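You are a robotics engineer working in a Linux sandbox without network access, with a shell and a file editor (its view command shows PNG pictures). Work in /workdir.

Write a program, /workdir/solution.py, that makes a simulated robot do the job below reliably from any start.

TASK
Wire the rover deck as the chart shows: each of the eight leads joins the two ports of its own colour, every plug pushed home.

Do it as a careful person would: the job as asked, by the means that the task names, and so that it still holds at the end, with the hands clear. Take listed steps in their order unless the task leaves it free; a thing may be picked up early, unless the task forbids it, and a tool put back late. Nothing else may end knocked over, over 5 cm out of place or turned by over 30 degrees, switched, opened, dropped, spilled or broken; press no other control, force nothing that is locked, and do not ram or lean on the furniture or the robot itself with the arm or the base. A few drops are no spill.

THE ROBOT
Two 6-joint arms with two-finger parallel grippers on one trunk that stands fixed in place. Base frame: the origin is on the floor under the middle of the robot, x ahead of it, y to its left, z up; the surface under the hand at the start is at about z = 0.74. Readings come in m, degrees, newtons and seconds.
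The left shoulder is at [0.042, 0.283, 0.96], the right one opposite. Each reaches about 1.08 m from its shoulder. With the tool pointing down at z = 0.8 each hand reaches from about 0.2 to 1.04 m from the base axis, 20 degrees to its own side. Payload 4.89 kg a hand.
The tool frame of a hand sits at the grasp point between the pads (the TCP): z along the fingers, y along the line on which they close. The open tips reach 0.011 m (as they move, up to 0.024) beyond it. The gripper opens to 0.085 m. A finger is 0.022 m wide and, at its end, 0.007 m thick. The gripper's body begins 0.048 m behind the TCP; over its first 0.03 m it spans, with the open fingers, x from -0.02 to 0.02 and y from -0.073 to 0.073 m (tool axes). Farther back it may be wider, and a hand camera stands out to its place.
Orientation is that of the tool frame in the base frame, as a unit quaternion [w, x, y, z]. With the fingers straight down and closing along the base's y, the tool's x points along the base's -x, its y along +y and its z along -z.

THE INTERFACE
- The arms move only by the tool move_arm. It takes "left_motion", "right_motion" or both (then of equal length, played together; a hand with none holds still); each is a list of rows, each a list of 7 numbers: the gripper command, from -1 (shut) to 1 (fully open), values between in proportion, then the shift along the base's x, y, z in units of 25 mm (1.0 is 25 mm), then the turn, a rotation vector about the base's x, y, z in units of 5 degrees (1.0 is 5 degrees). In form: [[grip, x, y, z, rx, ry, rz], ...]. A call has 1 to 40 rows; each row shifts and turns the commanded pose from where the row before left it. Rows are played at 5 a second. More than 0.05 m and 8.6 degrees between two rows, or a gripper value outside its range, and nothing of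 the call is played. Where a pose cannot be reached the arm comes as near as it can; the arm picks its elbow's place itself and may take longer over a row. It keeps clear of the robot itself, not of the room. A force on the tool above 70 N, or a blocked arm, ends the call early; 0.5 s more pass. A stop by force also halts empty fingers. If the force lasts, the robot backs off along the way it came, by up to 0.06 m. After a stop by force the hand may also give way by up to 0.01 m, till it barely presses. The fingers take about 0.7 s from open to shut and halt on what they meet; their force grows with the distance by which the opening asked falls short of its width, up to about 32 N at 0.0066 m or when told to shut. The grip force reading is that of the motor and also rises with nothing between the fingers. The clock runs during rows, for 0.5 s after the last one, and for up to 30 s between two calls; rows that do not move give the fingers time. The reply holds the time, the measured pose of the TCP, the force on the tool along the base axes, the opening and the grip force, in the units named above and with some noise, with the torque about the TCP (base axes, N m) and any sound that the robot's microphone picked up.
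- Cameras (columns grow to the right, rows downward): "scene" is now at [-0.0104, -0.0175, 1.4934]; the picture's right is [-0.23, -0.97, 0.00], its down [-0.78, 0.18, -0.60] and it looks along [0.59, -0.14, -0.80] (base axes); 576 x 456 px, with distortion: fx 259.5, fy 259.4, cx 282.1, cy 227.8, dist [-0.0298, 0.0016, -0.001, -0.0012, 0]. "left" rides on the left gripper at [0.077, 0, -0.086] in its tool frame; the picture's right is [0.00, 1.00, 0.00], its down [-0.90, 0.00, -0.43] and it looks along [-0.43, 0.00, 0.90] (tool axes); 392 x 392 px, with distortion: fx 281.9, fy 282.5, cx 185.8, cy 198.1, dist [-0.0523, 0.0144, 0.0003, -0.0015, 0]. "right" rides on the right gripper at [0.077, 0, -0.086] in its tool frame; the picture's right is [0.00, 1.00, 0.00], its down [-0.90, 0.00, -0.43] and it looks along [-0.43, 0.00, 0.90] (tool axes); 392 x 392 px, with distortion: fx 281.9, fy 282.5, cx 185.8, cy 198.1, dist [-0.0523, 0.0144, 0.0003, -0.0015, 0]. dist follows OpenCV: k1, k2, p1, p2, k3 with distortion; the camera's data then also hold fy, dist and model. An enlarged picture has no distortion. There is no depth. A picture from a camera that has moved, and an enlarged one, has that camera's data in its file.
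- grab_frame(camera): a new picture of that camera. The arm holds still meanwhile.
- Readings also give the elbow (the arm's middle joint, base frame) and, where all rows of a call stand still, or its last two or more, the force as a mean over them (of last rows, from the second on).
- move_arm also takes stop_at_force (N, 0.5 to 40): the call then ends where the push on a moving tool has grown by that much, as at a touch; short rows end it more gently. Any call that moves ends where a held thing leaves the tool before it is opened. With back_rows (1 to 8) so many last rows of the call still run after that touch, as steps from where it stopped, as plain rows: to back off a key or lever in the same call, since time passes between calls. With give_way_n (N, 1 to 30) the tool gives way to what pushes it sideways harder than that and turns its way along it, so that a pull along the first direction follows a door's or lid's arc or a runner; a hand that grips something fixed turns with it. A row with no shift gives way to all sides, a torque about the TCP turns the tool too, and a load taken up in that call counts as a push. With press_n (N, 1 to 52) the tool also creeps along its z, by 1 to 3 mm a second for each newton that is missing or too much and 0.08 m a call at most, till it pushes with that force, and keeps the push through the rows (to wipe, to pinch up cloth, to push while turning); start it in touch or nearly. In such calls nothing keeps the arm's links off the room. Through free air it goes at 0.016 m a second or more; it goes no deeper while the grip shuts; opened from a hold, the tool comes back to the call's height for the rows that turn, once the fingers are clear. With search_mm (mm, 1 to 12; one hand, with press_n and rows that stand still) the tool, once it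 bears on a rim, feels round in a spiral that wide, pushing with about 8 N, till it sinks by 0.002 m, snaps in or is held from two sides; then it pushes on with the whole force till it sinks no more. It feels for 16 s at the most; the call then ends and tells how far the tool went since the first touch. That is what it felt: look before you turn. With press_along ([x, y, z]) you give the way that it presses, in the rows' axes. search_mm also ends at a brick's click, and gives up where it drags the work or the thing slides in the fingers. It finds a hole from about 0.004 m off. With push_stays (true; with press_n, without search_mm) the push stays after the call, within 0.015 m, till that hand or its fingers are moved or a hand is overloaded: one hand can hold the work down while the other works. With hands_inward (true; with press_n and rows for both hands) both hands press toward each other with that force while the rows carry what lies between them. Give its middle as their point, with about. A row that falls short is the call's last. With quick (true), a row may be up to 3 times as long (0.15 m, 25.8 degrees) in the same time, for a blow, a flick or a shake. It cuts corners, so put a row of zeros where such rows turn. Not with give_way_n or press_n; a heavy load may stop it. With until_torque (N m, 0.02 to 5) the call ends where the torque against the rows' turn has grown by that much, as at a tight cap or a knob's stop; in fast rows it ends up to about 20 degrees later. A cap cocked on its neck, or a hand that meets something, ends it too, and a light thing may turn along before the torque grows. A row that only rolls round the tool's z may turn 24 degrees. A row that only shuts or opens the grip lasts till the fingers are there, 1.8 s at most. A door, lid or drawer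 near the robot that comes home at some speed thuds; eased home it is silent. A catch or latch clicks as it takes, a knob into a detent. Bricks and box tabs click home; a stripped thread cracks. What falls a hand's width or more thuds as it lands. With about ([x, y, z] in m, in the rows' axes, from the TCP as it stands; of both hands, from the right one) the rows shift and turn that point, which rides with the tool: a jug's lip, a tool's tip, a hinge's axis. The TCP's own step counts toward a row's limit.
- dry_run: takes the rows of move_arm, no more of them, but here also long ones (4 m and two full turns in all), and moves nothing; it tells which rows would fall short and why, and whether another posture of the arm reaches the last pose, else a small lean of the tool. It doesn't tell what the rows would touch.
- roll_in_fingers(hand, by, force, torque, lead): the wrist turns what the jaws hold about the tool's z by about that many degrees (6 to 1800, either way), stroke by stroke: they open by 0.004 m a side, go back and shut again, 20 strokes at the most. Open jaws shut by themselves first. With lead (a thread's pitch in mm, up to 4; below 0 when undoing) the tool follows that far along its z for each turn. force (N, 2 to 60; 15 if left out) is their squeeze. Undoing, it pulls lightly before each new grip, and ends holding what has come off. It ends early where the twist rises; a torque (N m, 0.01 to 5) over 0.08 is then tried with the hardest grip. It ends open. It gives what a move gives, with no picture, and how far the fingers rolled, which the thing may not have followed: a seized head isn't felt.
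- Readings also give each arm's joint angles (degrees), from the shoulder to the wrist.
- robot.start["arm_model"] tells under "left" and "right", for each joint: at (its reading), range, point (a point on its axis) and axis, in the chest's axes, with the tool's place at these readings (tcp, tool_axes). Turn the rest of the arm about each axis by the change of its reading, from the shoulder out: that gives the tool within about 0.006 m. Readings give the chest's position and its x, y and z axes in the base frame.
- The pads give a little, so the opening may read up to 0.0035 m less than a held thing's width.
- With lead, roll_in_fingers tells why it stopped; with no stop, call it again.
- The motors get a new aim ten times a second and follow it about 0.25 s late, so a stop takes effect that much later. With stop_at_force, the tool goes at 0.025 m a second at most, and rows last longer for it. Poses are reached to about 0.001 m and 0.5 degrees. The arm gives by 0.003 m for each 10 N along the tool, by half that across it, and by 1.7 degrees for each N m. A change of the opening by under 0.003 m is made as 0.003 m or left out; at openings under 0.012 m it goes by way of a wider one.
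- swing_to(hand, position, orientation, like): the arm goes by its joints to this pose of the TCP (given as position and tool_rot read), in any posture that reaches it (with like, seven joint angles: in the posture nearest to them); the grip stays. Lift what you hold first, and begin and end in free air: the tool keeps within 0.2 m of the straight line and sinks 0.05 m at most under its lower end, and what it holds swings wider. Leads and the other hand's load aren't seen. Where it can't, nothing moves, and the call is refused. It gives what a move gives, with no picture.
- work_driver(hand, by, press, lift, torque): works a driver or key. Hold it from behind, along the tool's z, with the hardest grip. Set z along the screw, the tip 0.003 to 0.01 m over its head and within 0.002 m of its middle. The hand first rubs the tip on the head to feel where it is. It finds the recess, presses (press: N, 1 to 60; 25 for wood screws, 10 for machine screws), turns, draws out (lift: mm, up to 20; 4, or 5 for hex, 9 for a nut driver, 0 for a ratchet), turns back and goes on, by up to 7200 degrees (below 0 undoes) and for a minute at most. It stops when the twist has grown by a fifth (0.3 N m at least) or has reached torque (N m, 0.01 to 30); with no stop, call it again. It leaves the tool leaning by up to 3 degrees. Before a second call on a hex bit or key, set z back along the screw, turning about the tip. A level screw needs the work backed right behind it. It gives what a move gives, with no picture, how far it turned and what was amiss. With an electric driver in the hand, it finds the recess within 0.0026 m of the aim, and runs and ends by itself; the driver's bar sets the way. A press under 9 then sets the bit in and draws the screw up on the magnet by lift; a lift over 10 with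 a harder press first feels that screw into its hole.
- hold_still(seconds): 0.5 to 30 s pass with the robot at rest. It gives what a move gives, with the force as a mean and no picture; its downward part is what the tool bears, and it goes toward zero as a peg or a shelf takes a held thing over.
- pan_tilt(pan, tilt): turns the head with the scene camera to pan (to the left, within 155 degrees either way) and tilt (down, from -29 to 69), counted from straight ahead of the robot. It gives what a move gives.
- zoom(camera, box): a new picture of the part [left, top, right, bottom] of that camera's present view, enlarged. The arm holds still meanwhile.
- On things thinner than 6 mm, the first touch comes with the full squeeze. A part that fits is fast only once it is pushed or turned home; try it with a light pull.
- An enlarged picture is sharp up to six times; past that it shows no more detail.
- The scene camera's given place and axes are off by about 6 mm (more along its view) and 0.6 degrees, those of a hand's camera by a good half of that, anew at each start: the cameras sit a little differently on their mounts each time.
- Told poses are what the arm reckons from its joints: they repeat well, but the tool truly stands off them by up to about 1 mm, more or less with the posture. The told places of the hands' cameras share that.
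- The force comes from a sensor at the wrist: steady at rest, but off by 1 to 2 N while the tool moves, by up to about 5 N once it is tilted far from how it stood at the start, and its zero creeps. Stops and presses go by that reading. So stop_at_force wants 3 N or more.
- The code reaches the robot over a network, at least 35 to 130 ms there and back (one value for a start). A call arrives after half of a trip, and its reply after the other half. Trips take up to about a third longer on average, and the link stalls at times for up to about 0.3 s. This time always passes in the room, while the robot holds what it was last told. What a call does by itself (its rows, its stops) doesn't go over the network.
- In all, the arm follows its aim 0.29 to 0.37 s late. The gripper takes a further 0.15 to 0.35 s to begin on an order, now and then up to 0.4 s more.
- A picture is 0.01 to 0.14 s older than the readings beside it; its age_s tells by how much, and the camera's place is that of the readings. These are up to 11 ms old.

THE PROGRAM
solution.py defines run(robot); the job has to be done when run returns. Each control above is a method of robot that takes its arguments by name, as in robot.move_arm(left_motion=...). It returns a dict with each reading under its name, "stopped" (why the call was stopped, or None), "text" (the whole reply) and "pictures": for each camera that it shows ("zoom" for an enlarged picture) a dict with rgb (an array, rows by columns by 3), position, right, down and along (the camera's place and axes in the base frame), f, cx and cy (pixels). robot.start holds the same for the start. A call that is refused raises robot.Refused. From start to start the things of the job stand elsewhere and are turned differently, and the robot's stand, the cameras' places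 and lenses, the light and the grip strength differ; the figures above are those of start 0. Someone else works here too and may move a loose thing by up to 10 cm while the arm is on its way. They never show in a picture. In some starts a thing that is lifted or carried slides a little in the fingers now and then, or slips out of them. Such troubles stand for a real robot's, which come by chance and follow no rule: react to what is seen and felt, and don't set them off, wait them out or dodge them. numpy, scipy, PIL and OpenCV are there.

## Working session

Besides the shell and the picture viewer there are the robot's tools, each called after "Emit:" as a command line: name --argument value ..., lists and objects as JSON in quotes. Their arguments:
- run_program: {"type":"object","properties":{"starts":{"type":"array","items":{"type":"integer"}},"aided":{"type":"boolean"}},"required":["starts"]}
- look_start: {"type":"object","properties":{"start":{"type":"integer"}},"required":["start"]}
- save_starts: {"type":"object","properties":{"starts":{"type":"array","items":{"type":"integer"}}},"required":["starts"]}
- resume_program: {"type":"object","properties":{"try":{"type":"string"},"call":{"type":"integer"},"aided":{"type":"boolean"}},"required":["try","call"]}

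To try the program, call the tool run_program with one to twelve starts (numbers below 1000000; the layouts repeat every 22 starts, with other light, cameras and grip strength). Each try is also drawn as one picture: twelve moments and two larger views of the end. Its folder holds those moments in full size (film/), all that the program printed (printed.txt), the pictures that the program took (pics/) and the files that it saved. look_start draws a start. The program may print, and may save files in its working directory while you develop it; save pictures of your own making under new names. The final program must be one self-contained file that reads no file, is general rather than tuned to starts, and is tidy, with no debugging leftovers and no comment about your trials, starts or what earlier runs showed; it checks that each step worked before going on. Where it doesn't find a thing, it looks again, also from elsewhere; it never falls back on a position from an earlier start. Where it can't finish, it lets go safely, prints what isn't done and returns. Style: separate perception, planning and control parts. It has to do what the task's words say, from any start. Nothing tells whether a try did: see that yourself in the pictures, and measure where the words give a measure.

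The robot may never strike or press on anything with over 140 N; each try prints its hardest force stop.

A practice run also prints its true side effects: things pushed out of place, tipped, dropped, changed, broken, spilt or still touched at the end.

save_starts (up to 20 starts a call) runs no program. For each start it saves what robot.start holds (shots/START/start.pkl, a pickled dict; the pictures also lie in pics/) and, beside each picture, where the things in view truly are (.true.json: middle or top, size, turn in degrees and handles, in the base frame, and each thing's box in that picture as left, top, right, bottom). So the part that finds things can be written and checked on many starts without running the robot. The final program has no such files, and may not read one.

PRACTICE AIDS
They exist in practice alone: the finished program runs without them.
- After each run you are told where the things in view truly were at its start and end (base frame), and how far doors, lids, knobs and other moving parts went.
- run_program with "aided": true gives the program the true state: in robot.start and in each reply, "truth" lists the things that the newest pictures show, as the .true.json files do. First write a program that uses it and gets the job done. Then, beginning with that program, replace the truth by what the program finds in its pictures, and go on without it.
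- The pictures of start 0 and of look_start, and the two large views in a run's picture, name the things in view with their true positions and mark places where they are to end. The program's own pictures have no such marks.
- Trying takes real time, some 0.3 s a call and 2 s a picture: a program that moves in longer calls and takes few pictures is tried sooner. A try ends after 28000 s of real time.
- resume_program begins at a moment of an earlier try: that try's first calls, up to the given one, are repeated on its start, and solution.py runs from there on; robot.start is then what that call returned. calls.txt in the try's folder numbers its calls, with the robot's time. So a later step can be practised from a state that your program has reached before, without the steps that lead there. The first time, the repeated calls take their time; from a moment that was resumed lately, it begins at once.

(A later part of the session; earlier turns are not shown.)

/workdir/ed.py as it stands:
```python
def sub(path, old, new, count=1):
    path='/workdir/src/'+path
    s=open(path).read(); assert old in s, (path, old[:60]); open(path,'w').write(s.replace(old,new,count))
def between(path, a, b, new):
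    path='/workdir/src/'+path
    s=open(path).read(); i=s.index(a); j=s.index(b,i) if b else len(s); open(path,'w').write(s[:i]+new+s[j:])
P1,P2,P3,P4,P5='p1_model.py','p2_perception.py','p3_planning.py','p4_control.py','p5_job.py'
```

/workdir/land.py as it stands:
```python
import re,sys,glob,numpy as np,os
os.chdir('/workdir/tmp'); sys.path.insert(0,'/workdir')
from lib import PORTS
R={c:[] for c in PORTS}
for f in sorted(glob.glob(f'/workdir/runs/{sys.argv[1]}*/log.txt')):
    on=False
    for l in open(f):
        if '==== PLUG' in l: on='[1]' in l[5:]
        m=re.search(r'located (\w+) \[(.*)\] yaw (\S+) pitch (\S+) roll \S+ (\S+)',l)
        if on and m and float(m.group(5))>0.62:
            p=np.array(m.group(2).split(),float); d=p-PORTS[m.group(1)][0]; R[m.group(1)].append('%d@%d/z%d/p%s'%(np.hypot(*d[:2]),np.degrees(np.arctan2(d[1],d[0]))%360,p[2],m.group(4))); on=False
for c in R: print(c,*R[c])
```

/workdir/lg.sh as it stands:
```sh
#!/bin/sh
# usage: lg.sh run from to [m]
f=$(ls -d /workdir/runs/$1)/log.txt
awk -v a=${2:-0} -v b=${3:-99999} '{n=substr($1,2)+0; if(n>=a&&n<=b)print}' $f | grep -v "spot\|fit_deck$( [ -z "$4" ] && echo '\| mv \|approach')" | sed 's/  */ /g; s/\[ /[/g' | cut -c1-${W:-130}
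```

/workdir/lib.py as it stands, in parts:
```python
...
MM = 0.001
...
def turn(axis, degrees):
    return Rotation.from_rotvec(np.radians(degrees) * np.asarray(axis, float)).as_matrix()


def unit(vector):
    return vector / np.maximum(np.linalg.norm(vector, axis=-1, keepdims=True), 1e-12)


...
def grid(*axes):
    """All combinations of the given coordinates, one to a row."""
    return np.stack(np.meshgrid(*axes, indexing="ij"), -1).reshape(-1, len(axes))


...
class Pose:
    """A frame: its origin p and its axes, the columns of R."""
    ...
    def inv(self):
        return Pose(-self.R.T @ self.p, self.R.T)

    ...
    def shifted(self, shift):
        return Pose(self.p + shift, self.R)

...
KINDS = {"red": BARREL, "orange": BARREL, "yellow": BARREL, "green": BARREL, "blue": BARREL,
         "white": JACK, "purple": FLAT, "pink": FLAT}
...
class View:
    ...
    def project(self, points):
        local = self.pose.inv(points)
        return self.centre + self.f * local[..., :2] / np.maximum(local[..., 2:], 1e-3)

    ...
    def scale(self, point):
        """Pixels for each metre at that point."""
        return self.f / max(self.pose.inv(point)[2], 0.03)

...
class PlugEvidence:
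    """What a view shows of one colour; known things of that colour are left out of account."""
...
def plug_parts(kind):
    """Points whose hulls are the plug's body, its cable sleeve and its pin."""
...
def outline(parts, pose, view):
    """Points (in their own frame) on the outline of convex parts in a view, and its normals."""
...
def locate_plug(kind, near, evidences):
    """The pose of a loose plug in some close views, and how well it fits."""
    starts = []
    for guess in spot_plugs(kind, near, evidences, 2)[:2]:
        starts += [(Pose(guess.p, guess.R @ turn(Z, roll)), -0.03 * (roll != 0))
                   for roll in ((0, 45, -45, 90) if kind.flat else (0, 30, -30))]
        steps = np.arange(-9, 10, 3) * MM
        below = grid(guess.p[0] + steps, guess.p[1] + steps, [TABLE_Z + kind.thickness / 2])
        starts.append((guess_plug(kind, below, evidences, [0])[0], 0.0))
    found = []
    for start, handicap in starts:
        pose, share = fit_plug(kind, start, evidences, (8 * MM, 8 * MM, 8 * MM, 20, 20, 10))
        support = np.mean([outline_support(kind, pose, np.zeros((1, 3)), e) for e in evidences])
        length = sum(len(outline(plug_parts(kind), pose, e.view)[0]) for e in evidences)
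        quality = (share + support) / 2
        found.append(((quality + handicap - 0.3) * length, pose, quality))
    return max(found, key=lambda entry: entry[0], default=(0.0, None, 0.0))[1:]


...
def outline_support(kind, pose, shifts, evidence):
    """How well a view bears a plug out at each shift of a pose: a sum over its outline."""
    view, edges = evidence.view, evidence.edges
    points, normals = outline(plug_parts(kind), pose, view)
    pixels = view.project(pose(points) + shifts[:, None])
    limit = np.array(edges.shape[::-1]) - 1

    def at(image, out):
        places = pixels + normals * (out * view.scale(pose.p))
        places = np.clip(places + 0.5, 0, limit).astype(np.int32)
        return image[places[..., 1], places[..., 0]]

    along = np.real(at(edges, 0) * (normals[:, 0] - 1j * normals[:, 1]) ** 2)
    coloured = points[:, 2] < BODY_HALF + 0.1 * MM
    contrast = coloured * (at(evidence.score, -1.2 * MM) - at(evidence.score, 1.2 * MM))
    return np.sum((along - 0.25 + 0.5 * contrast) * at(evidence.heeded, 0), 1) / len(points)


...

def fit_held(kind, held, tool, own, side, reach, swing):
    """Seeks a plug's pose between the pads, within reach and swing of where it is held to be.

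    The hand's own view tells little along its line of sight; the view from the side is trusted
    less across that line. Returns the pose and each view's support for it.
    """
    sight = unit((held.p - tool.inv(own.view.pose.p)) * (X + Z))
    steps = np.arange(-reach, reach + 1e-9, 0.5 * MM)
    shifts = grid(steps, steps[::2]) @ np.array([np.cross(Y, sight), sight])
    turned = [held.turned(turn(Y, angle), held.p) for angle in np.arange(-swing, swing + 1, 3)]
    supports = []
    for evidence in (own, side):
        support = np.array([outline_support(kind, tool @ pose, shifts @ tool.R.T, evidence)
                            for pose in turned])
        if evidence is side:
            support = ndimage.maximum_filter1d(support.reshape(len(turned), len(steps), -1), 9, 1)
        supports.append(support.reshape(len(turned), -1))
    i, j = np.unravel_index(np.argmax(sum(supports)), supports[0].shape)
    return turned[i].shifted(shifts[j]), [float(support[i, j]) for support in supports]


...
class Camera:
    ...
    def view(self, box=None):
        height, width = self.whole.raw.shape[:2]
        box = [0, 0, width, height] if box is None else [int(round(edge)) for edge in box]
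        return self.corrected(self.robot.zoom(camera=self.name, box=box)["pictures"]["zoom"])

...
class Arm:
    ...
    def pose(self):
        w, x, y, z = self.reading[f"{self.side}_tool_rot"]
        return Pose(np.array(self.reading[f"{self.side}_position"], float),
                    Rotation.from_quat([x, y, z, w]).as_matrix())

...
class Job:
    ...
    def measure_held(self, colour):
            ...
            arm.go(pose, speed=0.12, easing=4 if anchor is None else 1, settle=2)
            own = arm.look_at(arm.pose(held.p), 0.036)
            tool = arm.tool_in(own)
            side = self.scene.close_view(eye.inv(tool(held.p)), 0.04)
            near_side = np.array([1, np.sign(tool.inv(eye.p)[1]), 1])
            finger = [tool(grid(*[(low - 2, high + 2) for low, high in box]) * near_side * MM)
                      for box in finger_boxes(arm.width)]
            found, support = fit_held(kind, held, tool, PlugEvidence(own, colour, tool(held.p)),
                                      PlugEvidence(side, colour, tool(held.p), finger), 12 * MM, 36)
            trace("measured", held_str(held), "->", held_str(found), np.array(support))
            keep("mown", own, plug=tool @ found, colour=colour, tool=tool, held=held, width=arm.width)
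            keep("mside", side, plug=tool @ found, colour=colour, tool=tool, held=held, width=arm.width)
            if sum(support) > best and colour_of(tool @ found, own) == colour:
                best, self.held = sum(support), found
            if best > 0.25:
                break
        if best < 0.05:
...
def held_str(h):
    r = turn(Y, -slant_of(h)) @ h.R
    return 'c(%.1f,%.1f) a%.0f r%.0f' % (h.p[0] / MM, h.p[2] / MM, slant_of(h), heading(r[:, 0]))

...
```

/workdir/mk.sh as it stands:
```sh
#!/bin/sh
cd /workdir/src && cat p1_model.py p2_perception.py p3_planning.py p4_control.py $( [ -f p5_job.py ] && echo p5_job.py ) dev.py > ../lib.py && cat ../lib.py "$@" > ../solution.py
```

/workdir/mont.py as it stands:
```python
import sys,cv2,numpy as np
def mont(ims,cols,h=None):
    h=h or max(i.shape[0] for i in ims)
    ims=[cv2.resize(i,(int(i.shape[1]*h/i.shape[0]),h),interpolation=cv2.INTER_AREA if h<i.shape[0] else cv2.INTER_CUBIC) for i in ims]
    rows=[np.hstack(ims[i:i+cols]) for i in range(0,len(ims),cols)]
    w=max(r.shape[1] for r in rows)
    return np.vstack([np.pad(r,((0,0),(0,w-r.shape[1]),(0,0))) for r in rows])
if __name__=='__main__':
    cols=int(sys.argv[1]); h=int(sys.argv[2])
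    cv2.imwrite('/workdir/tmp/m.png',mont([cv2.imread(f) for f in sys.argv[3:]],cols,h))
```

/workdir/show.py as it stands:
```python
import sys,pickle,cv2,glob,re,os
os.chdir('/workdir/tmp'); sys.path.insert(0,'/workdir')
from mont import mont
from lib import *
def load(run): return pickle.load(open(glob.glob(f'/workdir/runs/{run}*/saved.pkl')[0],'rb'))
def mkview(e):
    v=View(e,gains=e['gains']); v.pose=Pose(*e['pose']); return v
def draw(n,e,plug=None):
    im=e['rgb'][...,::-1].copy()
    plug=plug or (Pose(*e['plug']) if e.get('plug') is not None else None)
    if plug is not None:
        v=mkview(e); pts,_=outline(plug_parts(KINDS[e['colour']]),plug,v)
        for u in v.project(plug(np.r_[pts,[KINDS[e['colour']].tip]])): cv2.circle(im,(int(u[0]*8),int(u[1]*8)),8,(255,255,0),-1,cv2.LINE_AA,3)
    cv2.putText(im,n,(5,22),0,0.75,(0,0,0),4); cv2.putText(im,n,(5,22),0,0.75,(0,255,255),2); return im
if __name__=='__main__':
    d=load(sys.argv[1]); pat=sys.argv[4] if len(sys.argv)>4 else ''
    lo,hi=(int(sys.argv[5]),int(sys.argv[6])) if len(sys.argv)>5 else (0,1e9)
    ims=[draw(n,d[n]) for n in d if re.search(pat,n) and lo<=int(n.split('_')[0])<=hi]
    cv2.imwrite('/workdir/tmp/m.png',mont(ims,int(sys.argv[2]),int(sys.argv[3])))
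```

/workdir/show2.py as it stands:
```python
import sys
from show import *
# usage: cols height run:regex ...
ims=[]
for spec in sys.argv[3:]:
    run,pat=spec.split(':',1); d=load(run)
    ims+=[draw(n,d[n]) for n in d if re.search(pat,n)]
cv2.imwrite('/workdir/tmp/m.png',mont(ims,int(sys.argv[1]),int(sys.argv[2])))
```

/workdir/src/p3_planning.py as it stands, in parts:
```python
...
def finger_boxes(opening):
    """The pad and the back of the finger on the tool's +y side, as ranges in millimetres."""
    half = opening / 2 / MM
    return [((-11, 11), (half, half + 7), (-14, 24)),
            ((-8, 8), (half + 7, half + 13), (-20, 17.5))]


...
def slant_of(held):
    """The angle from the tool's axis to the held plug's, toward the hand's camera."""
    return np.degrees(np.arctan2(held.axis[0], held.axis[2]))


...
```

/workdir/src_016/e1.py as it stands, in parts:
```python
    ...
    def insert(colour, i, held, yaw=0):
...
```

View /workdir/tmp/m.png

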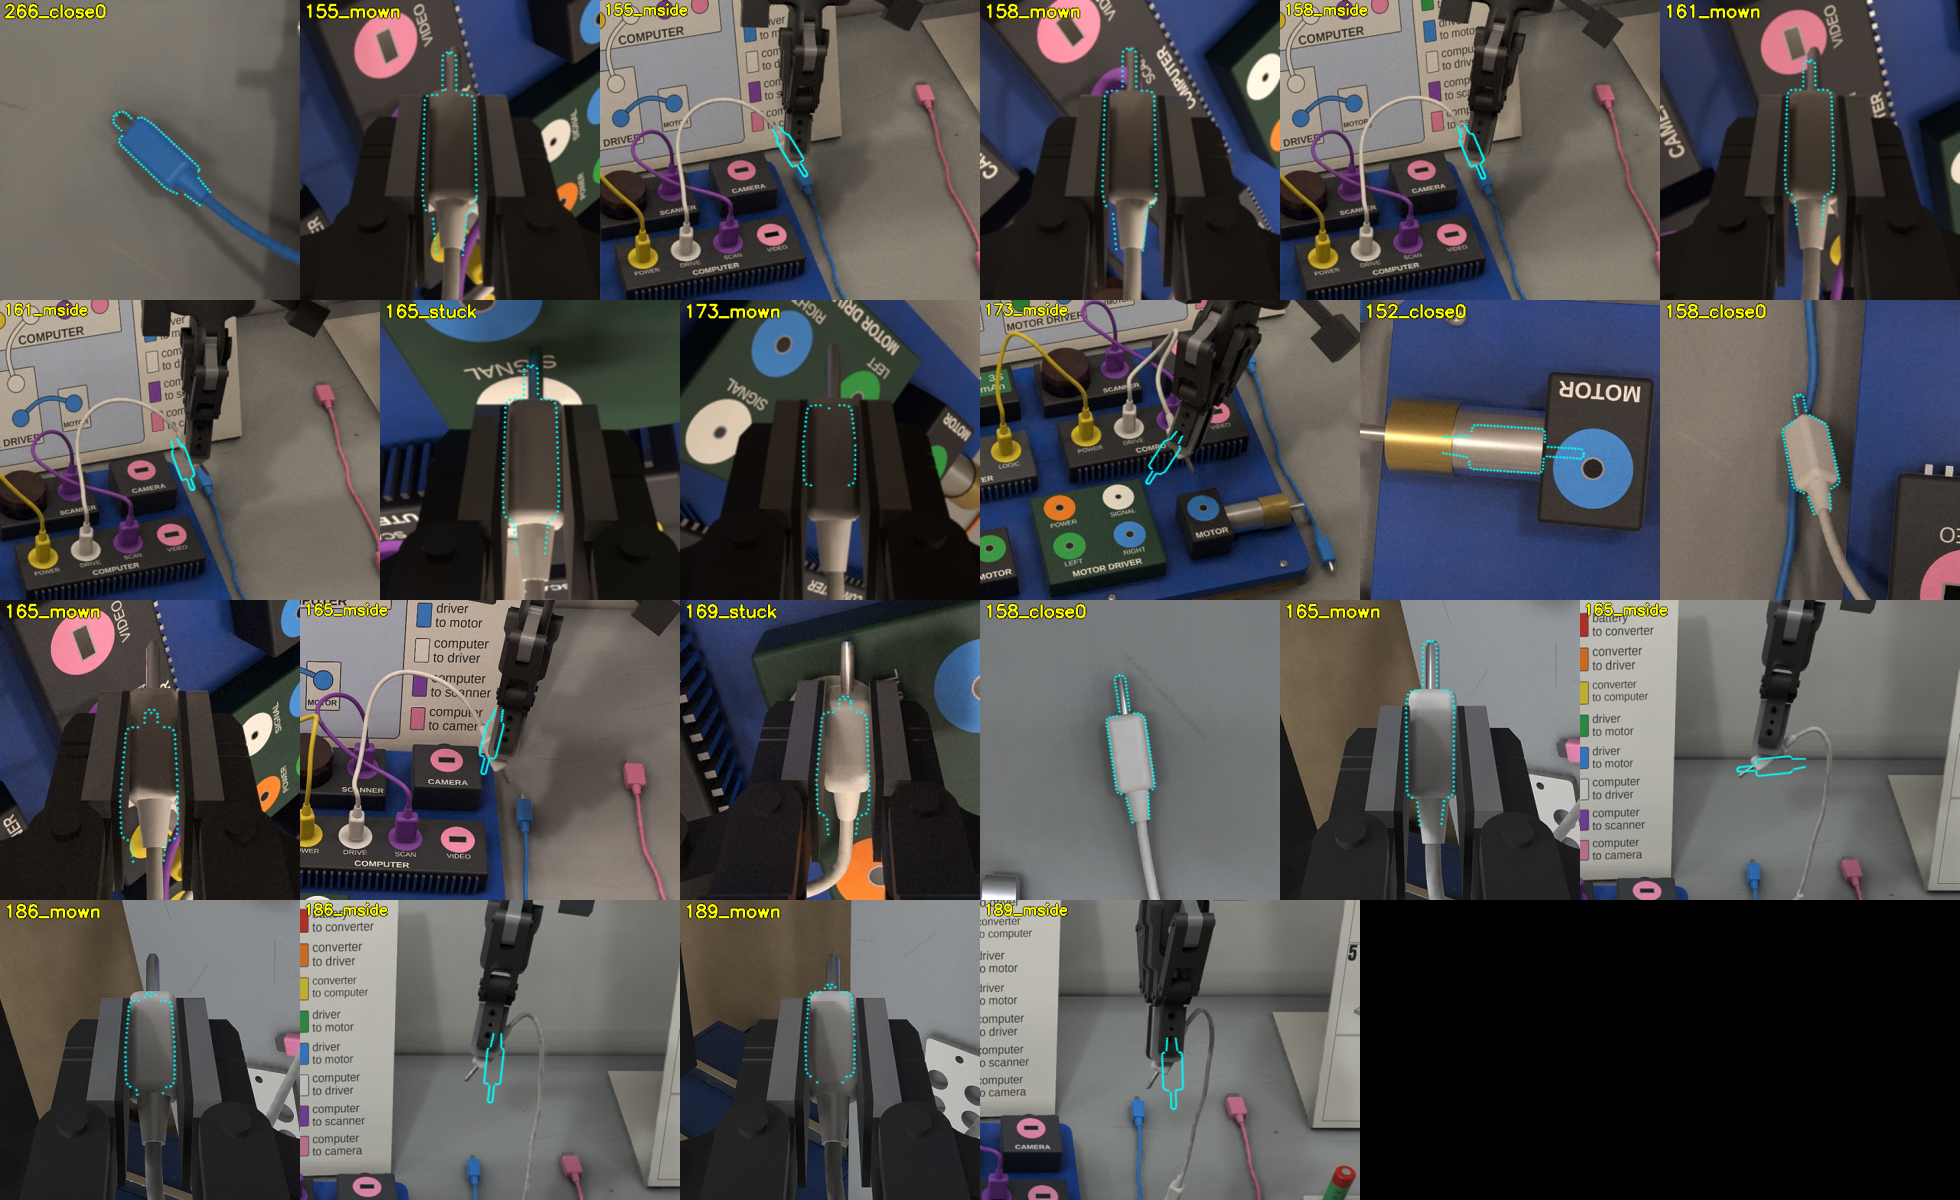

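```bash
cd /workdir && for r in 016 019; do echo $r; for c in yellow purple white pink blue orange red green; do echo -n "$c: "; awk -v C=$c '/==== PLUG/{c=$4 $5} c==C"[0," && /insertion/{printf "%s/%s ",$5,$7}' runs/${r}*/log.txt | tr ' ' '\n' | sort | uniq -c | awk '{printf "%s x%s  ",$2,$1}'; echo; done; done; python3 land.py 019 | grep "blue\|green"; grep -h "located \(blue\|green\)" runs/016*/log.txt | grep -v "pitch -\?[0-3] " | cut -c1-80 | head -14
cat > t_held.py <<'EOF'
from show import *
import multiprocessing as mp
def cases(runs):
    out=[]
    for r in runs:
      for f in sorted(glob.glob(f'/workdir/runs/{r}*/saved.pkl')):
        d=pickle.load(open(f,'rb')); log=open(f[:-9]+'log.txt').read().split('\n')
        for n in d:
            if 'mown' in n:
                k=int(n.split('_')[0]); nxt=[l for l in log if re.match(r'\[(\d+)\] (gap 26|measured|TROUBLE)',l) and int(l[1:l.index(']')])>k][:1]
                out.append((f[14:-10].replace('start','')+':'+str(k),d[n],d[n.replace('mown','mside')],nxt[0] if nxt else ''))
    return out
def evid(a,b):
    own,side=mkview(a),mkview(b); tool,held=Pose(*a['tool']),Pose(*a['held']); c=a['colour']
    near=np.array([1,np.sign(tool.inv(side.pose.p)[1]),1])
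    finger=[tool(grid(*[(lo-2,hi+2) for lo,hi in box])*near*MM) for box in finger_boxes(a['width'])]
    return KINDS[c],held,tool,PlugEvidence(own,c,tool(held.p)),PlugEvidence(side,c,tool(held.p),finger)
def one(i):
    name,a,b,nxt=C[i]; args=evid(a,b); found,s=fit_held(*args); old=args[2].inv@Pose(*a['plug'])
    return found,s,old,args[1],args[2]
if __name__=='__main__':
    C=[c for c in cases(sys.argv[1].split(',')) if re.search(sys.argv[2],c[1]['colour']) and slant_of(Pose(*c[1]['held']))>15]
    with mp.Pool(2) as P: R=P.map(one,range(len(C)))
    ims=[]
    for (name,a,b,nxt),(found,s,old,held,tool) in zip(C,R):
        tip=KINDS[a['colour']].tip; d=np.linalg.norm(found(tip)-old(tip))/MM; da=slant_of(found)-slant_of(old)
        if d>2 or abs(da)>6.5 or sum(s)<float(sys.argv[3]):
            print(name,a['colour'],held_str(held)[:-3],'old',held_str(old)[:-3],'new',held_str(found)[:-3],np.array(s),'snap' in nxt)
            for e in (a,b):
                im=draw('',e,tool@found); u=mkview(e).project(tool(held.p)); h=int(0.04*mkview(e).scale(tool.p))
                if e is b: im=cv2.getRectSubPix(im,(2*h,2*h),tuple(map(float,u)))
                im=cv2.resize(im,(300,300),interpolation=cv2.INTER_CUBIC); cv2.putText(im,name,(5,18),0,0.6,(0,255,255),2); ims.append(im)
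    print(len(C),'support pct',np.percentile([r[1] for r in R],[0,5,25,50],axis=0).T)
    if ims: cv2.imwrite('/workdir/tmp/m.png',mont(ims[:32],8,240))
EOF
```

```text
016
yellow: 90/-90 x8  
purple: 270/-180 x4  270/180 x4  
white: 230/105 x6  230/135 x1  
pink: 270/-180 x5  270/180 x4  270/None x1  
blue: 270/135 x5  270/150 x1  270/90 x1  
orange: 90/-180 x1  90/180 x3  
red: 90/-180 x1  90/180 x3  
green: 90/-150 x4  
019
yellow: 110/-45 x8  110/None x1  90/-105 x1  90/-90 x9  
purple: 270/-180 x4  270/180 x8  270/None x1  
white: 240/105 x2  240/120 x1  240/165 x6  240/180 x3  240/75 x1  240/None x1  
pink: 270/-180 x3  270/180 x7  
blue: 270/120 x2  270/135 x8  
orange: 90/-165 x1  90/-180 x1  90/180 x8  
red: 90/-180 x2  90/180 x8  
green: 90/-120 x1  90/-135 x1  90/-150 x10  
blue 137@285/z8/p17 139@286/z7/p16 152@281/z8/p19 140@285/z7/p16 139@284/z8/p16 140@286/z7/p17 147@282/z7/p15 140@285/z7/p17 141@285/z7/p15 141@285/z7/p15
green 141@73/z8/p15 140@72/z9/p19 137@70/z9/p23 136@72/z9/p20 148@78/z9/p16 145@76/z7/p13 136@73/z9/p20 147@74/z8/p17 143@80/z8/p18 140@72/z8/p19
[256] located blue [  17.3 -233.1   13.1] yaw -146 pitch 38 roll -29 0.909
[392] located green [ 17.4 261.7   9.5] yaw 106 pitch 26 roll 4 0.842
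[234] located blue [   0.1 -264.3    9.8] yaw -110 pitch 27 roll -1 0.913
[291] located blue [  -4.  -263.     9.6] yaw -109 pitch 25 roll -1 0.929
[445] located green [  5.8 255.2   9.1] yaw 113 pitch 19 roll 1 0.846
[303] located blue [  15.4 -250.9   11.5] yaw -137 pitch 33 roll -10 0.912
[443] located green [ 19.9 257.2   7.6] yaw 109 pitch 11 roll 0 0.85
[285] located blue [  30.5 -237.4    8.1] yaw -125 pitch 12 roll -11 0.93
[401] located green [214.5 239.8   5.9] yaw 6 pitch 4 roll 2 0.859
[422] located green [ 21.6 256.6   8.5] yaw 110 pitch 12 roll 3 0.847
[274] located blue [  -5.5 -260.6    8.8] yaw -111 pitch 25 roll -0 0.928
```

```bash
cd /workdir && for r in 016_start2 019_start15; do awk '/==== PLUG/{c=$4 $5} c=="blue[0," && /\] grasp/{p=1} c=="blue[0," && p' runs/$r/log.txt | sed 's/  */ /g' | cut -c1-150 | tail -19; echo; done
```

```text
[279] mv r 466.1 5 [ 706.5 -258.3 957.1] [-0. 1. 4.] F [ 0. -0.5 0.2] w 85.3 
[281] mv r 468.3 7 [ 795.1 -301.3 955.8] [ 0. 26. 16.] F [0.1 0.7 0. ] w 85.3 
[282] spot [ 764.72 -244.34 750. ] -10 0.974
[282] located blue [ 191.7 -217.6 4.9] yaw -8 pitch 0 roll -0 0.913
[282] grasp 11.698 ('c(-4.8,27.3) a50 r-15', 19, [160.0, 38.0, -19.0]) cable 9
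[283] mv r 476.2 31 [ 747.2 -254.9 798.3] [159. 38. -19.] F [-0.4 -2. -0.3] w 18.9 
[284] mv r 478.5 8 [ 747.4 -247.7 769.2] [159. 38. -19.] F [ 0.5 -1.6 -0.3] w 18.9 s 
[285] mv r 480.0 2 [ 747.4 -247.7 770. ] [159. 38. -19.] F [ 0.2 -2.1 2. ] w 12.0 
[286] mv r 483.2 13 [ 629.3 -279.4 1031.9] [160. 38. -19.] F [ 0.6 -1.7 -1.4] w 12.0 
[286] insertion 2.314 cable 270 lean 90
[286] approach [[0.0, -222.0, 225.0], [0.0, -172.0, 165.0], [0.0, -132.0, 115.0], [0.0, -100.0, 105.0]]
[287] mv r 492.1 41 [ 571.8 -233.3 992.4] [-90. -20. -0.] F [ 0.8 -0.5 -0.5] w 12.0 
[288] mv r 493.0 41 [ 571.6 -233.3 988.9] [-90. -20. -0.] F [ 0.6 -0.4 0.2] w 12.0 
[289] mv r 497.5 19 [ 571.7 -111.6 868.8] [-90. -20. 0.] F [ 0.8 -0.6 -0.5] w 12.0 
[290] mv r 500.2 10 [571.2 -93.3 843. ] [-90. -50. 0.] F [ 1.5 -1.1 -0.4] w 12.0 
[291] mv r 505.0 2 [571.1 -92.6 829.7] [-91. -51. 1.] F [ 1.2 -1. 1.2] w 12.0 ppsa [[-0.0002, 0.0006, -0.0071], 'snap'] row 2 (right hand): it sank an
[291] gap 26 [-0.18 0.44 1.32] 1 snap
[292] mv r 506.5 2 [571.1 -92.6 829.7] [-91. -51. 1.] F [ 1.7 -1.2 -0.3] w 19.5 
[293] mv r 508.6 7 [571.4 -38.1 923. ] [-91. -51. 1.] F [ 2. -1.1 -1. ] w 19.5 

[242] mv r 504.6 6 [ 783.1 -247.5 1004.2] [ 0. 26. 16.] F [-1.1 -1. -1.2] w 85.3 
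[243] spot [ 753.09 -176.3 750. ] 0 0.987
[243] located blue [ 231.5 -201.7 6. ] yaw 3 pitch 1 roll -0 0.923
[243] grasp 13.526 ('c(-4.8,27.3) a50 r-15', 19, [170.0, 38.0, -19.0]) cable 9
[244] mv r 509.0 12 [ 518.9 -199.4 797. ] [17. 43. 21.] F [-1.2 -0.5 0. ] w 19.2 
[245] mv r 511.2 7 [ 518.8 -192.3 768.1] [16. 43. 20.] F [-1.1 -0.3 0.5] w 19.2 s 
[246] mv r 512.8 2 [ 519. -192.3 768.8] [17. 43. 20.] F [-1.5 -0.7 3.4] w 12.0 
[247] mv r 516.2 13 [ 637.7 -229. 1031.6] [17. 43. 21.] F [-1.3 -0.3 0.4] w 12.0 
[248] mv r 522.8 28 [ 656.2 -171.7 1031.4] [-105. -0. -35.] F [-0.6 -1. -0.7] w 12.0 
[250] measured c(-6.0,26.9) a45 r0 -> c(-5.6,27.2) a45 r0 [0.41 0.56]
[250] insertion 2.955 cable 270 lean 135
[250] approach [[0.0, -222.0, 225.0], [0.0, -172.0, 165.0], [0.0, -132.0, 115.0], [0.0, -100.0, 105.0]]
[251] mv r 528.8 20 [ 499.6 -187.4 982.2] [-66. -27. 34.] F [ 0.4 1.5 -1.6] w 12.0 
[252] mv r 533.4 19 [499.6 -66. 862.7] [-66. -27. 34.] F [-0.3 1.3 -2.6] w 12.0 
[253] mv r 537.2 15 [503. -48.6 844.3] [-45. -45. 0.] F [-0.3 2.2 -0.9] w 12.0 
[254] mv r 543.0 2 [504.7 -49.4 829. ] [-46. -46. 0.] F [-0.1 1.6 2.1] w 12.0 ppas [[0.0018, -0.001, -0.0096], 'snap'] row 2 (right hand): it sank and
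[254] gap 26 [ 1.71 -0.78 -0.45] 1 snap
[255] mv r 544.6 2 [504.7 -49.4 829. ] [-46. -46. 0.] F [-0.6 2.1 -0.3] w 20.0 
[256] mv r 546.8 7 [474.6 -19.2 932.3] [-46. -23. 1.] F [-0.6 1.2 -1. ] w 20.0 
```

```bash
cd /workdir && grep -h "\] R " runs/017_start17/log.txt runs/018_start3/log.txt | sed 's/  */ /g' | cut -c1-100; grep -h -B1 "gap 26" runs/019*/log.txt | grep " mv " | grep -v snap | sed 's/.* F /F /; s/  */ /g; s/row 2 ([a-z]* hand)//' | cut -c1-150 | head -32
```

```text
[3] R 0 0
[4] R 7 [] [0.3 0.1 9.9] rot 0.4 F [ 0.5 -0.4 3.8] 2.0 
[5] R 26 ['search_mm'] [0.3 0.4 2.1] rot 0.6 F [-0.1 -0.1 1.4] 3.8 snap
[8] R 1.5 0
[9] R 7 [] [-0.7 0. 9.4] rot 0.4 F [ 1.8 -0.4 3.8] 2.0 
[10] R 26 ['search_mm'] [-0.6 0.8 1.7] rot 0.5 F [0. 0.2 2.5] 4.5 snap
[13] R -1.5 0.7
[14] R 7 [] [0.2 0.2 9. ] rot 0.6 F [-1.9 2.3 4.6] 2.0 
[15] R 26 ['search_mm'] [-1.2 0.4 3.6] rot 2.7 F [ 0.3 0.3 -3.7] 13.5 
[16] R 32 [] [-0.5 0.4 0.6] rot 3.8 F [-1.4 -2.3 27.1] 1.9 snap
[19] R 0 0
[20] R 7 [] [0.1 0.5 8.5] rot 0.3 F [ 0. -0.6 3.7] 1.9 
[21] R 26 ['search_mm'] [1.4 0.6 0.4] rot 0.8 F [-0.6 -0.5 0.7] 10.3 snap
[24] R -1.5 0.7
[25] R 7 [] [ 1.7 -0.4 8.8] rot 0.3 F [ 0.3 -0.2 4.4] 1.9 
[26] R 26 ['search_mm'] [1.4 0.6 0.4] rot 0.8 F [-0.3 0. 0.9] 4.0 snap
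[29] R 3.5 0
[30] R 7 [] [-3.5 -0.3 9.1] rot 0.5 F [-0.4 -0.7 6.8] 1.9 
[31] R 26 ['search_mm'] [1.3 0.6 0. ] rot 1.4 F [-0.4 -0.5 1.9] 7.6 snap
[34] R -3 -1
[35] R 7 [] [2.6 1.4 7.5] rot 0.4 F [-1.4 -1.2 3.4] 1.9 
[36] R 26 ['search_mm'] [ 2. 0.7 -0.1] rot 1.6 F [-0.7 -1.3 1.1] 6.4 snap
[3] R 0 0
[4] R 7 [] [-0.3 0.4 7.3] rot 0.2 F [-3.4 -0.7 6.9] 1.9 
[5] R 26 ['search_mm'] [-3.3 2. 5. ] rot 3.6 F [-0.2 -0.1 1.3] 9.1 
[6] R 32 [] [-3.4 2.4 3.2] rot 4.3 F [-4.5 -0.2 29.8] 2.0 
[9] R 1.5 0
[10] R 7 [] [-2. 1.8 6.4] rot 0.4 F [-3.5 1.3 6.3] 1.9 
[11] R 26 [] [-1.8 2. -0.6] rot 1.4 F [-6.1 -2.8 26.1] 1.9 snap
[14] R -1.5 0.7
[15] R 7 [] [-0.1 -1. 8.5] rot 0.5 F [-3.1 0.9 9.6] 2.0 
[16] R 26 ['search_mm'] [-1.7 1.6 -0.8] rot 1.1 F [-0.4 -1.1 1.8] 6.0 snap
[19] R 0 0
[20] R 7 [] [-0.3 1. 7.6] rot 0.4 F [-2. 1.2 6.7] 1.9 
[21] R 26 ['search_mm'] [-1.2 1. -0.7] rot 0.3 F [-0.5 0.5 1.9] 3.9 snap
[24] R -1.5 0.7
[25] R 7 [] [ 0.6 -2. 8.7] rot 0.8 F [-0.8 -1.5 9.6] 1.9 
[26] R 26 ['search_mm'] [-1.1 0.9 -1.2] rot 2.6 F [0.1 0.8 2.8] 6.0 snap
[29] R 3.5 0
[30] R 7 [] [-1.6 1.9 5.2] rot 0.2 F [-0.1 -1.8 6.7] 2.0 
[31] R 26 [] [-1.8 1.9 -1. ] rot 0.9 F [ 0.1 -4.2 25.3] 1.9 snap
[34] R -3 -1
[35] R 7 [] [ 2.8 -0.8 8.2] rot 0.6 F [-0.5 -0.4 8.6] 2.0 
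[36] R 26 ['search_mm'] [-0.4 0.3 -2. ] rot 2.1 F [-1. 0. 1.8] 8.0 snap
F [-0.5 -4.7 7. ] w 12.0 ppas [[-0.0057, 0.0022, -0.0002]] 
F [-2.4 2.6 7.5] w 12.0 ppas [[0.0105, 0.0016, -0.0016]] 
F [ 4.4 -5. 7.3] w 12.0 ppas [[-0.0007, -0.0053, 0.0]] 
F [ -1.6 -10.7 7.7] w 16.7 ppas [[-0.0111, 0.0014, -0.004]] 
F [0.5 0.8 2.1] w 12.0 ppas [[-0.0024, 0.0012, -0.0093]] : it sank and bears again, or is held from two sides
F [5.1 1. 3.6] w 16.7 ppas [[-0.0029, -0.0009, -0.0117]] : it sank and bears again, or is held from two sides
F [4.5 0.7 2.2] w 12.0 ppas [[-0.0025, 0.0001, -0.0088]] : it sank and bears again, or is held from two sides
F [-1.3 0.4 6.5] w 16.8 ppas [[-0.0111, -0.0011, -0.0063]] 
F [-0.4 -0.5 1.4] w 12.1 ppas [[-0.001, 0.0082, -0.0185]] : it sank and bears again, or is held from two sides
F [ 3.6 -5.3 -3.5] w 12.1 ppas [[-0.0019, -0.0009, -0.0063]] : it sank and bears again, or is held from two sides
F [-2.9 -4.5 10.7] w 12.1 ppas [[-0.006, 0.0005, -0.0059]] 
F [0.6 1.5 0.7] w 12.0 ppas [[-0.0001, 0.0002, -0.0052]] : it sank and bears again, or is held from two sides
F [ 6.8 -1.1 5. ] w 12.0 ppas [[-0.0028, -0.0014, -0.0042]] 
F [ 4.3 -3.3 3.2] w 11.9 ppas [[-0.0025, -0.0038, -0.0048]] 
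F [-3.8 1.9 9.1] w 11.9 ppas [[0.0021, 0.0053, -0.0006]] 
F [ 1. -4.4 7. ] w 11.9 ppas [[-0.0053, 0.0028, 0.0]] 
F [-0.4 0.5 3.8] w 17.2 ppas [[-0.0014, 0.0003, -0.0035]] 
F [ -3.9 -11. 9.6] w 17.2 ppas [[-0.0034, 0.0008, -0.0026]] 
F [0.1 0.2 6.7] w 11.9 ppas [[-0.0041, -0.0019, -0.0043]] 
F [5.6 0.3 8.3] w 11.9 ppas [[-0.001, -0.0001, -0.0034]] 
F [1.3 1.3 0.7] w 11.9 ppas [[0.0, -0.0001, -0.0057]] : it sank and bears again, or is held from two sides
F [1.1 1. 0.4] w 11.9 ppas [[-0.0002, -0.0002, -0.0051]] : it sank and bears again, or is held from two sides
F [ 1.7 -0.2 0.5] w 11.9 ppas [[0.0001, 0.001, -0.0047]] : it sank and bears again, or is held from two sides
F [1.8 0. 0.5] w 11.9 ppas [[0.0, 0.0007, -0.0046]] : it sank and bears again, or is held from two sides
F [ -3. -11.6 7.9] w 12.5 ppas [[0.0001, 0.0017, -0.0042]] 
F [1.9 1.1 1.1] w 11.9 ppas [[0.0002, 0.0006, -0.0052]] : it sank and bears again, or is held from two sides
F [ 0.9 -12.4 7.2] w 11.9 ppas [[-0.0009, 0.002, -0.0029]] 
F [0.7 0.9 0.5] w 11.9 ppas [[-0.0002, 0.0, -0.0047]] : it sank and bears again, or is held from two sides
F [ 0.7 -5.7 8.1] w 11.8 ppas [[-0.0055, 0.0017, -0.0001]] 
F [-3.8 1.1 8.9] w 11.8 ppas [[0.0026, 0.0049, 0.0]] 
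F [-4. 0.7 7.9] w 11.8 ppas [[0.0027, 0.0052, 0.0001]] 
F [ 3.9 -3.8 6.7] w 16.6 ppas [[-0.0016, -0.0007, -0.0043]] 
```

```bash
cd /workdir && W=120 ./lg.sh 019_start8 30 236 | grep -v "gap 30\|insertion" | head -50; W=150 ./lg.sh 019_start8 778 792 m; python3 show2.py 6 300 '019_start8:^0(5[0-9]|6[0-9])_(m|stuck|close0)' '019_start8:^(09[5-9]|10[0-9]|11[0-2])_(wide0|close0)' '019_start8:^(7[89].|8..|9..)_stuck' '019_start8:^1017_end'
```

```text
[31] located yellow [197.8 250.8 5.5] yaw -0 pitch 0 roll 0 0.875
[31] grasp inf None cable 9
[38] measured c(-6.0,26.9) a45 r0 -> c(-7.2,28.5) a45 r0 [0.59 0.75]
[42] gap 26 [0.15 -0.98 -2.47] 1 snap
[44] ==== PLUG yellow [1] 82.4
[54] located yellow [117.2 235.7 14.2] yaw 111 pitch 36 roll 32 0.843
[54] grasp 4.772 ('c(-2.9,21.6) a35 r-15', 26, [-55.0, 17.0, 14.0]) cable 9
[61] measured c(-2.9,21.6) a35 r0 -> c(4.6,12.2) a-1 r0 [0.62 -0. ]
[64] gap 26 [-2.1 -3.51 10.6 ] 0 
[70] measured c(4.6,12.2) a-1 r0 -> c(0.3,24.0) a-19 r0 [0.62 0. ]
[73] gap 26 [1.45 5.24 -5.5 ] 1 
[82] measured c(0.3,24.0) a-19 r0 -> c(-3.8,27.2) a-10 r0 [0.73 -0.1 ]
[85] gap 26 [-4.88 2.6 -11.2 ] 0 
[91] TROUBLE yellow the plug does not go in
[91] put_down
[95] ==== PLUG yellow [1] 235.1
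[105] located yellow [103.3 177.7 7.2] yaw -118 pitch -1 roll -14 0.491
[111] located yellow [103.7 178.2 7. ] yaw -118 pitch 1 roll -12 0.506
[121] located yellow [103.4 177.9 7.3] yaw -117 pitch -0 roll -14 0.505
[127] located yellow [114.1 101.1 24.8] yaw 55 pitch 53 roll -16 0.161
[133] located yellow [102.9 104.6 44.6] yaw -138 pitch 66 roll -24 0.274
[139] located yellow [103.4 177.8 7.2] yaw -117 pitch 0 roll -12 0.514
[141] cover 100+ 3 11 2 2 1 0 0 0 0 43 0 0 0 0 0
[141] UNPLUG ('yellow', 0)
[145] TROUBLE yellow the lead slipped out of the fingers
[147] ==== PLUG yellow [0, 1] 305.0
[157] located yellow [116. 175.9 4.4] yaw 176 pitch 2 roll -12 0.447
[163] located yellow [0.9 159. 9.5] yaw 90 pitch -3 roll 2 0.294
[169] located yellow [0.7 160.4 6.6] yaw 90 pitch -1 roll 2 0.303
[175] located yellow [15. 165.2 20.4] yaw -94 pitch 45 roll 13 0.325
[185] located yellow [22.7 175.1 30.7] yaw -53 pitch 52 roll -46 0.114
[191] located yellow [115.4 175.9 4.4] yaw -171 pitch 47 roll -17 0.364
[197] located yellow [103.8 175.2 3.3] yaw -168 pitch 17 roll -13 0.27
[203] located yellow [116.8 176. 5.6] yaw 170 pitch -36 roll -16 0.229
[213] located yellow [116.4 176.3 7.8] yaw 167 pitch -28 roll -19 0.255
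[219] located yellow [115.5 175.6 6. ] yaw 177 pitch -7 roll -19 0.411
[225] located yellow [64.9 204.9 58.4] yaw 19 pitch -41 roll 6 0.277
[231] located yellow [15.4 160.9 27.7] yaw -92 pitch 28 roll 4 0.308
[235] TROUBLE yellow no plug of the lead can be taken
[778] mv l 1521.2 18 [506.1 278.1 1028.6] [120. 0. 35.] F [0.6 -1.2 -1.8] w 11.9 
[780] measured c(-5.6,23.4) a35 r0 -> c(-6.4,25.3) a35 r0 [0.61 0.64]
[780] insertion 8.721 cable 110 lean -45
[780] approach [[50.0, 220.0, 217.0], [67.0, 173.0, 157.0], [88.0, 116.0, 127.0], [105.0, 68.0, 117.0]]
[781] mv l 1525.0 10 [433.7 291.8 980. ] [127. -9. 19.] F [1.1 -0.9 -1.5] w 11.9 
[782] mv l 1530.0 21 [489.8 140. 879.5] [128. -9. 19.] F [0.2 0. -1.1] w 11.9 
[783] mv l 1533.0 11 [492.6 121.4 838.8] [135. -35. -0.] F [0.9 0.7 -0.1] w 11.9 
[784] mv l 1537.2 2 [492.9 121.8 826.2] [135. -35. -0.] F [1.3 1.3 0.7] w 11.9 ppas [[0.0, -0.0001, -0.0057]] row 2 (left hand): it sank and bears aga
[784] gap 26 [-0.31 0.49 1.99] 0 , thud
[786] mv l 1538.3 1 [492.9 122.1 826.5] [135. -35. -0.] F [1.5 1.7 0.1] w 11.9 
[787] mv l 1540.5 7 [494. 120.9 824.7] [135. -36. -0.] F [-2.6 4.1 27.5] w 11.9 ppa 
[787] gap 30 [0.6 -0.38 0.67] 1 , thud
[788] mv l 1541.7 2 [494. 121.3 825.1] [135. -35. 0.] F [-0.1 0.5 12.1] w 11.9 
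[789] mv l 1543.4 5 [493.5 121.6 841.5] [135. -35. 0.] F [1.6 1.3 -1.1] w 11.9 
[790] mv l 1546.0 10 [493.9 121.3 1017.8] [135. -35. 0.] F [2. 0.8 -0.3] w 0.0 row 10 (left hand): the held thing left the tool
[790] TROUBLE yellow the lead slipped out of the fingers
[791] mv l 1547.5 2 [493.7 121.4 1017.9] [135. -35. 0.] F [2.1 1.1 -1.2] w 7.9 
[792] mv l 1549.7 7 [517.2 97.9 1128.4] [135. -17. 0.] F [1.2 0.4 -1.6] w 7.9 
[792] ==== PLUG yellow [0, 1] 1549.7
```

View /workdir/tmp/m.png

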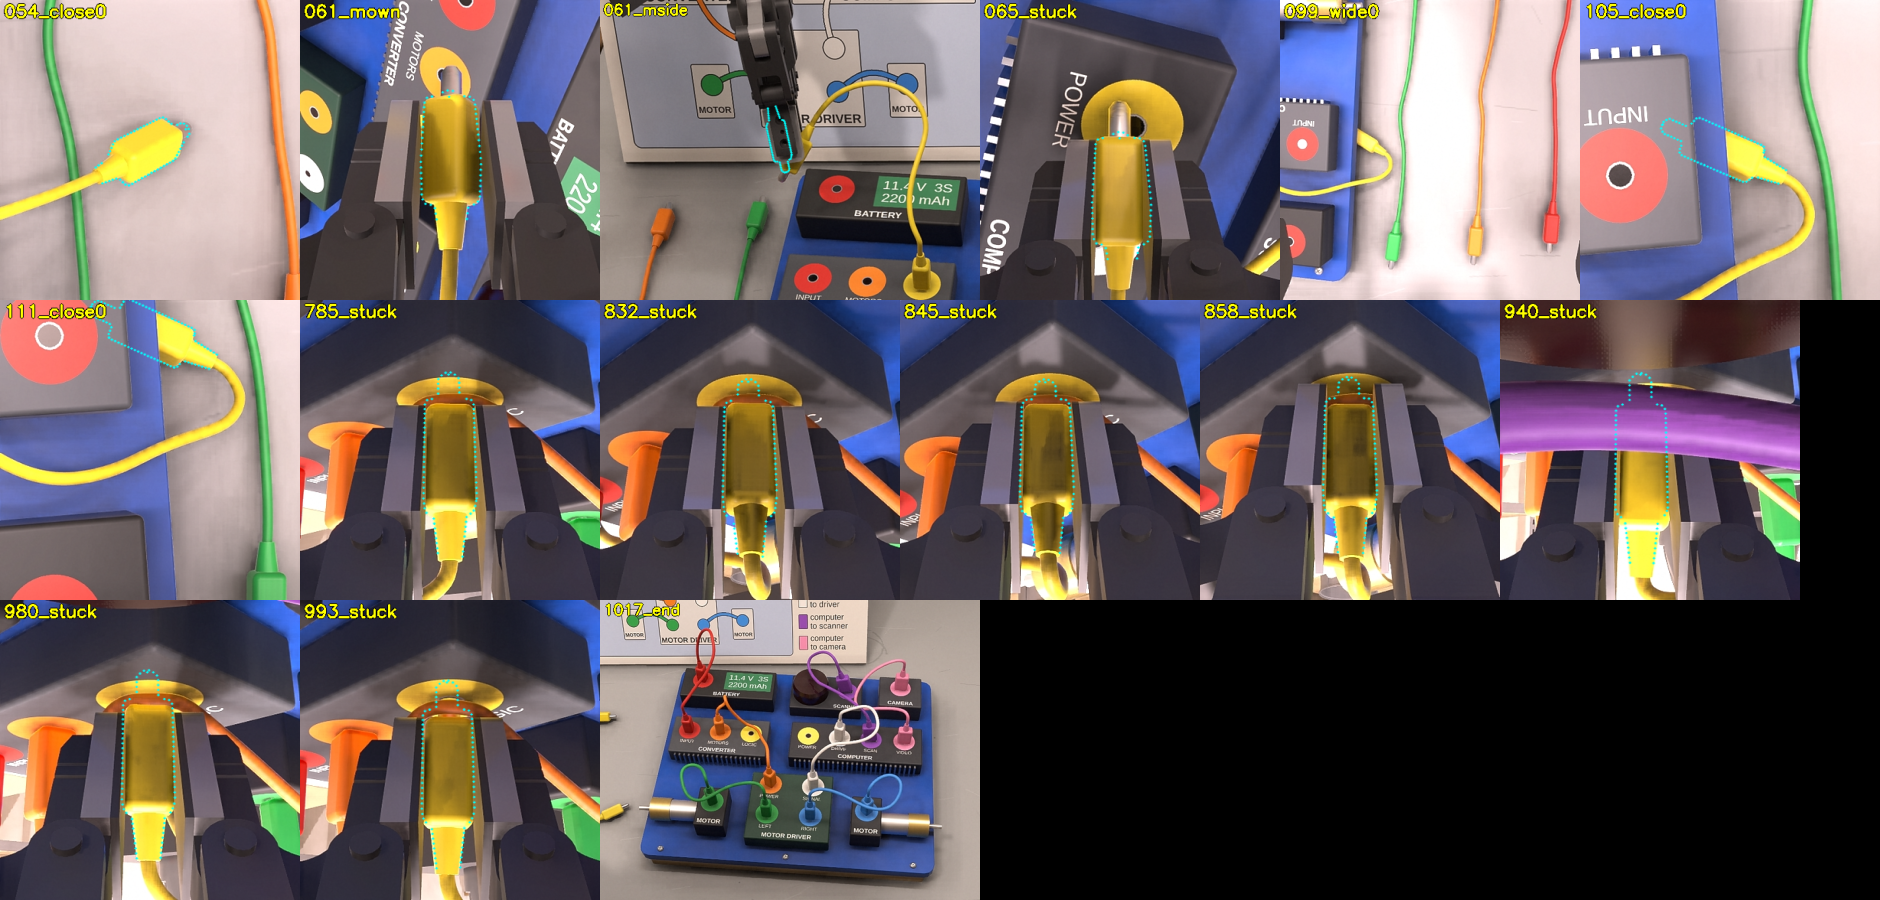

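```bash
cd /workdir && cp -r src src_019 && cat > /tmp/e4.py <<'EOF'
import sys; sys.path.insert(0,'/workdir')
from ed import *
sub(P2,'''        support = np.mean([outline_support(kind, pose, np.zeros((1, 3)), e) for e in evidences])
        length = sum(len(outline(plug_parts(kind), pose, e.view)[0]) for e in evidences)
        quality = (share + support) / 2
        found.append(((quality + handicap - 0.3) * length, pose, quality))
''','''        support = np.hstack([outline_support(kind, pose, np.zeros((1, 3)), e) for e in evidences])
        quality = (share + support.mean()) / 2
        found.append(((quality + handicap - 0.3) * support.size, pose, quality))
''')
sub(P2,'''    """How well a view bears a plug out at each shift of a pose: a sum over its outline."""''','''    """How well a view bears out each point of a plug's outline, at each shift of a pose."""''')
sub(P2,'''    return np.sum((along - 0.25 + 0.5 * contrast) * at(evidence.heeded, 0), 1) / len(points)''','''    return (along - 0.25 + 0.5 * contrast) * at(evidence.heeded, 0)''')
between(P2,'def fit_held',None,'''def fit_held(kind, held, tool, own, side):
    """Seeks a plug's pose between the pads, near where it is held to be.

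    The hand's own view tells little along its line of sight; the view from the side is trusted
    less across that line. Returns the pose and each view's support for it.
    """
    sight = unit((held.p - tool.inv(own.view.pose.p)) * (X + Z))
    steps = np.arange(-24, 25) * 0.5 * MM
    shifts = grid(steps, steps[::2]) @ np.array([np.cross(Y, sight), sight])
    angles = np.arange(-24, 37, 3)
    turned = [held.turned(turn(Y, angle), held.p) for angle in angles]
    supports = []
    for evidence in (own, side):
        support = np.array([outline_support(kind, tool @ pose, shifts @ tool.R.T, evidence).sum(1)
                            for pose in turned])
        if evidence is side:
            support = ndimage.maximum_filter1d(support.reshape(len(turned), len(steps), -1), 9, 1)
        supports.append(support.reshape(len(turned), -1))
    surprise = np.abs(angles)[:, None] / 5 + np.linalg.norm(shifts, axis=1) / (2 * MM)
    i, j = np.unravel_index(np.argmax(sum(supports) - surprise), surprise.shape)
    return turned[i].shifted(shifts[j]), [float(support[i, j]) for support in supports]


''')
sub(P5,'finger), 12 * MM, 36)','finger))')
EOF
python3 /tmp/e4.py && ./mk.sh && time OMP_NUM_THREADS=1 python3 t_held.py 016,019 . 25
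```

```text
016_30:215 white c(-2.9,21.6) a35 old c(-4.2,20.7) a35 new c(-4.2,20.7) a35 [-1.52 14.74] True
016_4:240 pink c(-1.4,22.3) a45 old c(-8.9,20.7) a63  new c(-8.9,20.7) a63 [-8.24  9.99] False
016_4:243 pink c(-1.4,22.3) a45 old c(-1.0,22.6) a66 new c(-1.0,22.6) a66 [-8.46 12.74] False
016_4:246 pink c(-1.4,22.3) a45 old c(-0.0,22.0) a66 new c(-0.0,22.0) a66 [-5.47 16.59] True
019_0:155 white c(-5.6,23.4) a35  old c(-5.2,21.2) a35  new c(-4.8,21.5) a35  [ 5.21 16.66] False
019_0:158 white c(-5.6,23.4) a35  old c(-4.4,21.8) a35  new c(-4.4,21.8) a35  [ 8.17 12.04] False
019_0:161 white c(-5.6,23.4) a35  old c(-10.4,33.4) a23  new c(-5.6,20.9) a35  [14.18  7.82] False
019_0:173 white c(-10.4,33.4) a23  old c(-12.1,38.4) a-13  new c(-15.9,22.2) a23  [10.76  6.89] False
019_14:62 yellow c(-2.9,21.6) a35 old c(-4.9,22.6) a35 new c(-4.3,21.8) a38 [22.02 23.46] True
019_14:230 white c(-5.6,23.4) a35 old c(-3.8,23.5) a38  new c(-3.8,23.5) a38 [ 1.93 16.71] False
019_14:233 white c(-5.6,23.4) a35 old c(-3.8,23.5) a38 new c(-4.2,23.2) a38 [-1.7  18.51] False
019_14:236 white c(-5.6,23.4) a35 old c(-3.8,23.5) a38  new c(-3.8,23.5) a38 [ 6.98 13.22] True
019_15:161 white c(-5.6,23.4) a35 old c(-7.8,6.9) a38  new c(-5.6,23.4) a35 [-5.57 15.01] False
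019_15:164 white c(-5.6,23.4) a35 old c(-5.6,23.4) a35  new c(-5.6,23.4) a35 [ 0.02 15.09] False
019_15:167 white c(-5.6,23.4) a35 old c(-5.4,22.3) a32 new c(-5.4,22.3) a32 [-5.29 18.47] True
019_5:165 white c(-8.3,25.3) a35 old c(-9.4,15.5) a-1  new c(-6.6,24.0) a38 [ 2.67 24.12] False
019_7:165 white c(-4.7,24.1) a40 old c(-3.4,22.5) a40  new c(-3.4,22.5) a40 [ 4.06 20.37] True
019_8:61 yellow c(-2.9,21.6) a35 old c(4.6,12.2) a-1  new c(-4.1,23.2) a38 [21.34 26.38] False
019_8:324 white c(-3.7,24.5) a45 old c(-3.1,23.7) a45 new c(-3.1,23.7) a45 [ 0.62 11.59] False
019_9:165 white c(-3.7,24.5) a45 old c(-8.4,33.5) a75 new c(-2.9,25.1) a42 [10.35 17.71] False
019_9:186 white c(-3.6,20.9) a30 old c(-9.3,31.6) a-6  new c(-4.2,21.7) a30 [6.24 9.02] False
019_9:189 white c(-3.6,20.9) a30 old c(-7.3,33.1) a-6  new c(-3.8,22.0) a30 [ 7.14 11.97] False
019_9:335 white c(-4.7,24.1) a40 old c(-5.9,23.2) a46 new c(-5.9,23.2) a46 [ 5.73 13.91] False
019_9:338 white c(-4.7,24.1) a40 old c(-4.1,23.3) a43 new c(-4.1,23.3) a43 [ 6.67 13.16] False
240 support pct [[-8.46  2.54 21.2  37.37]
 [ 6.89 14.65 27.37 35.03]]
real	1m12.397s
user	2m17.670s
sys	0m1.889s
```

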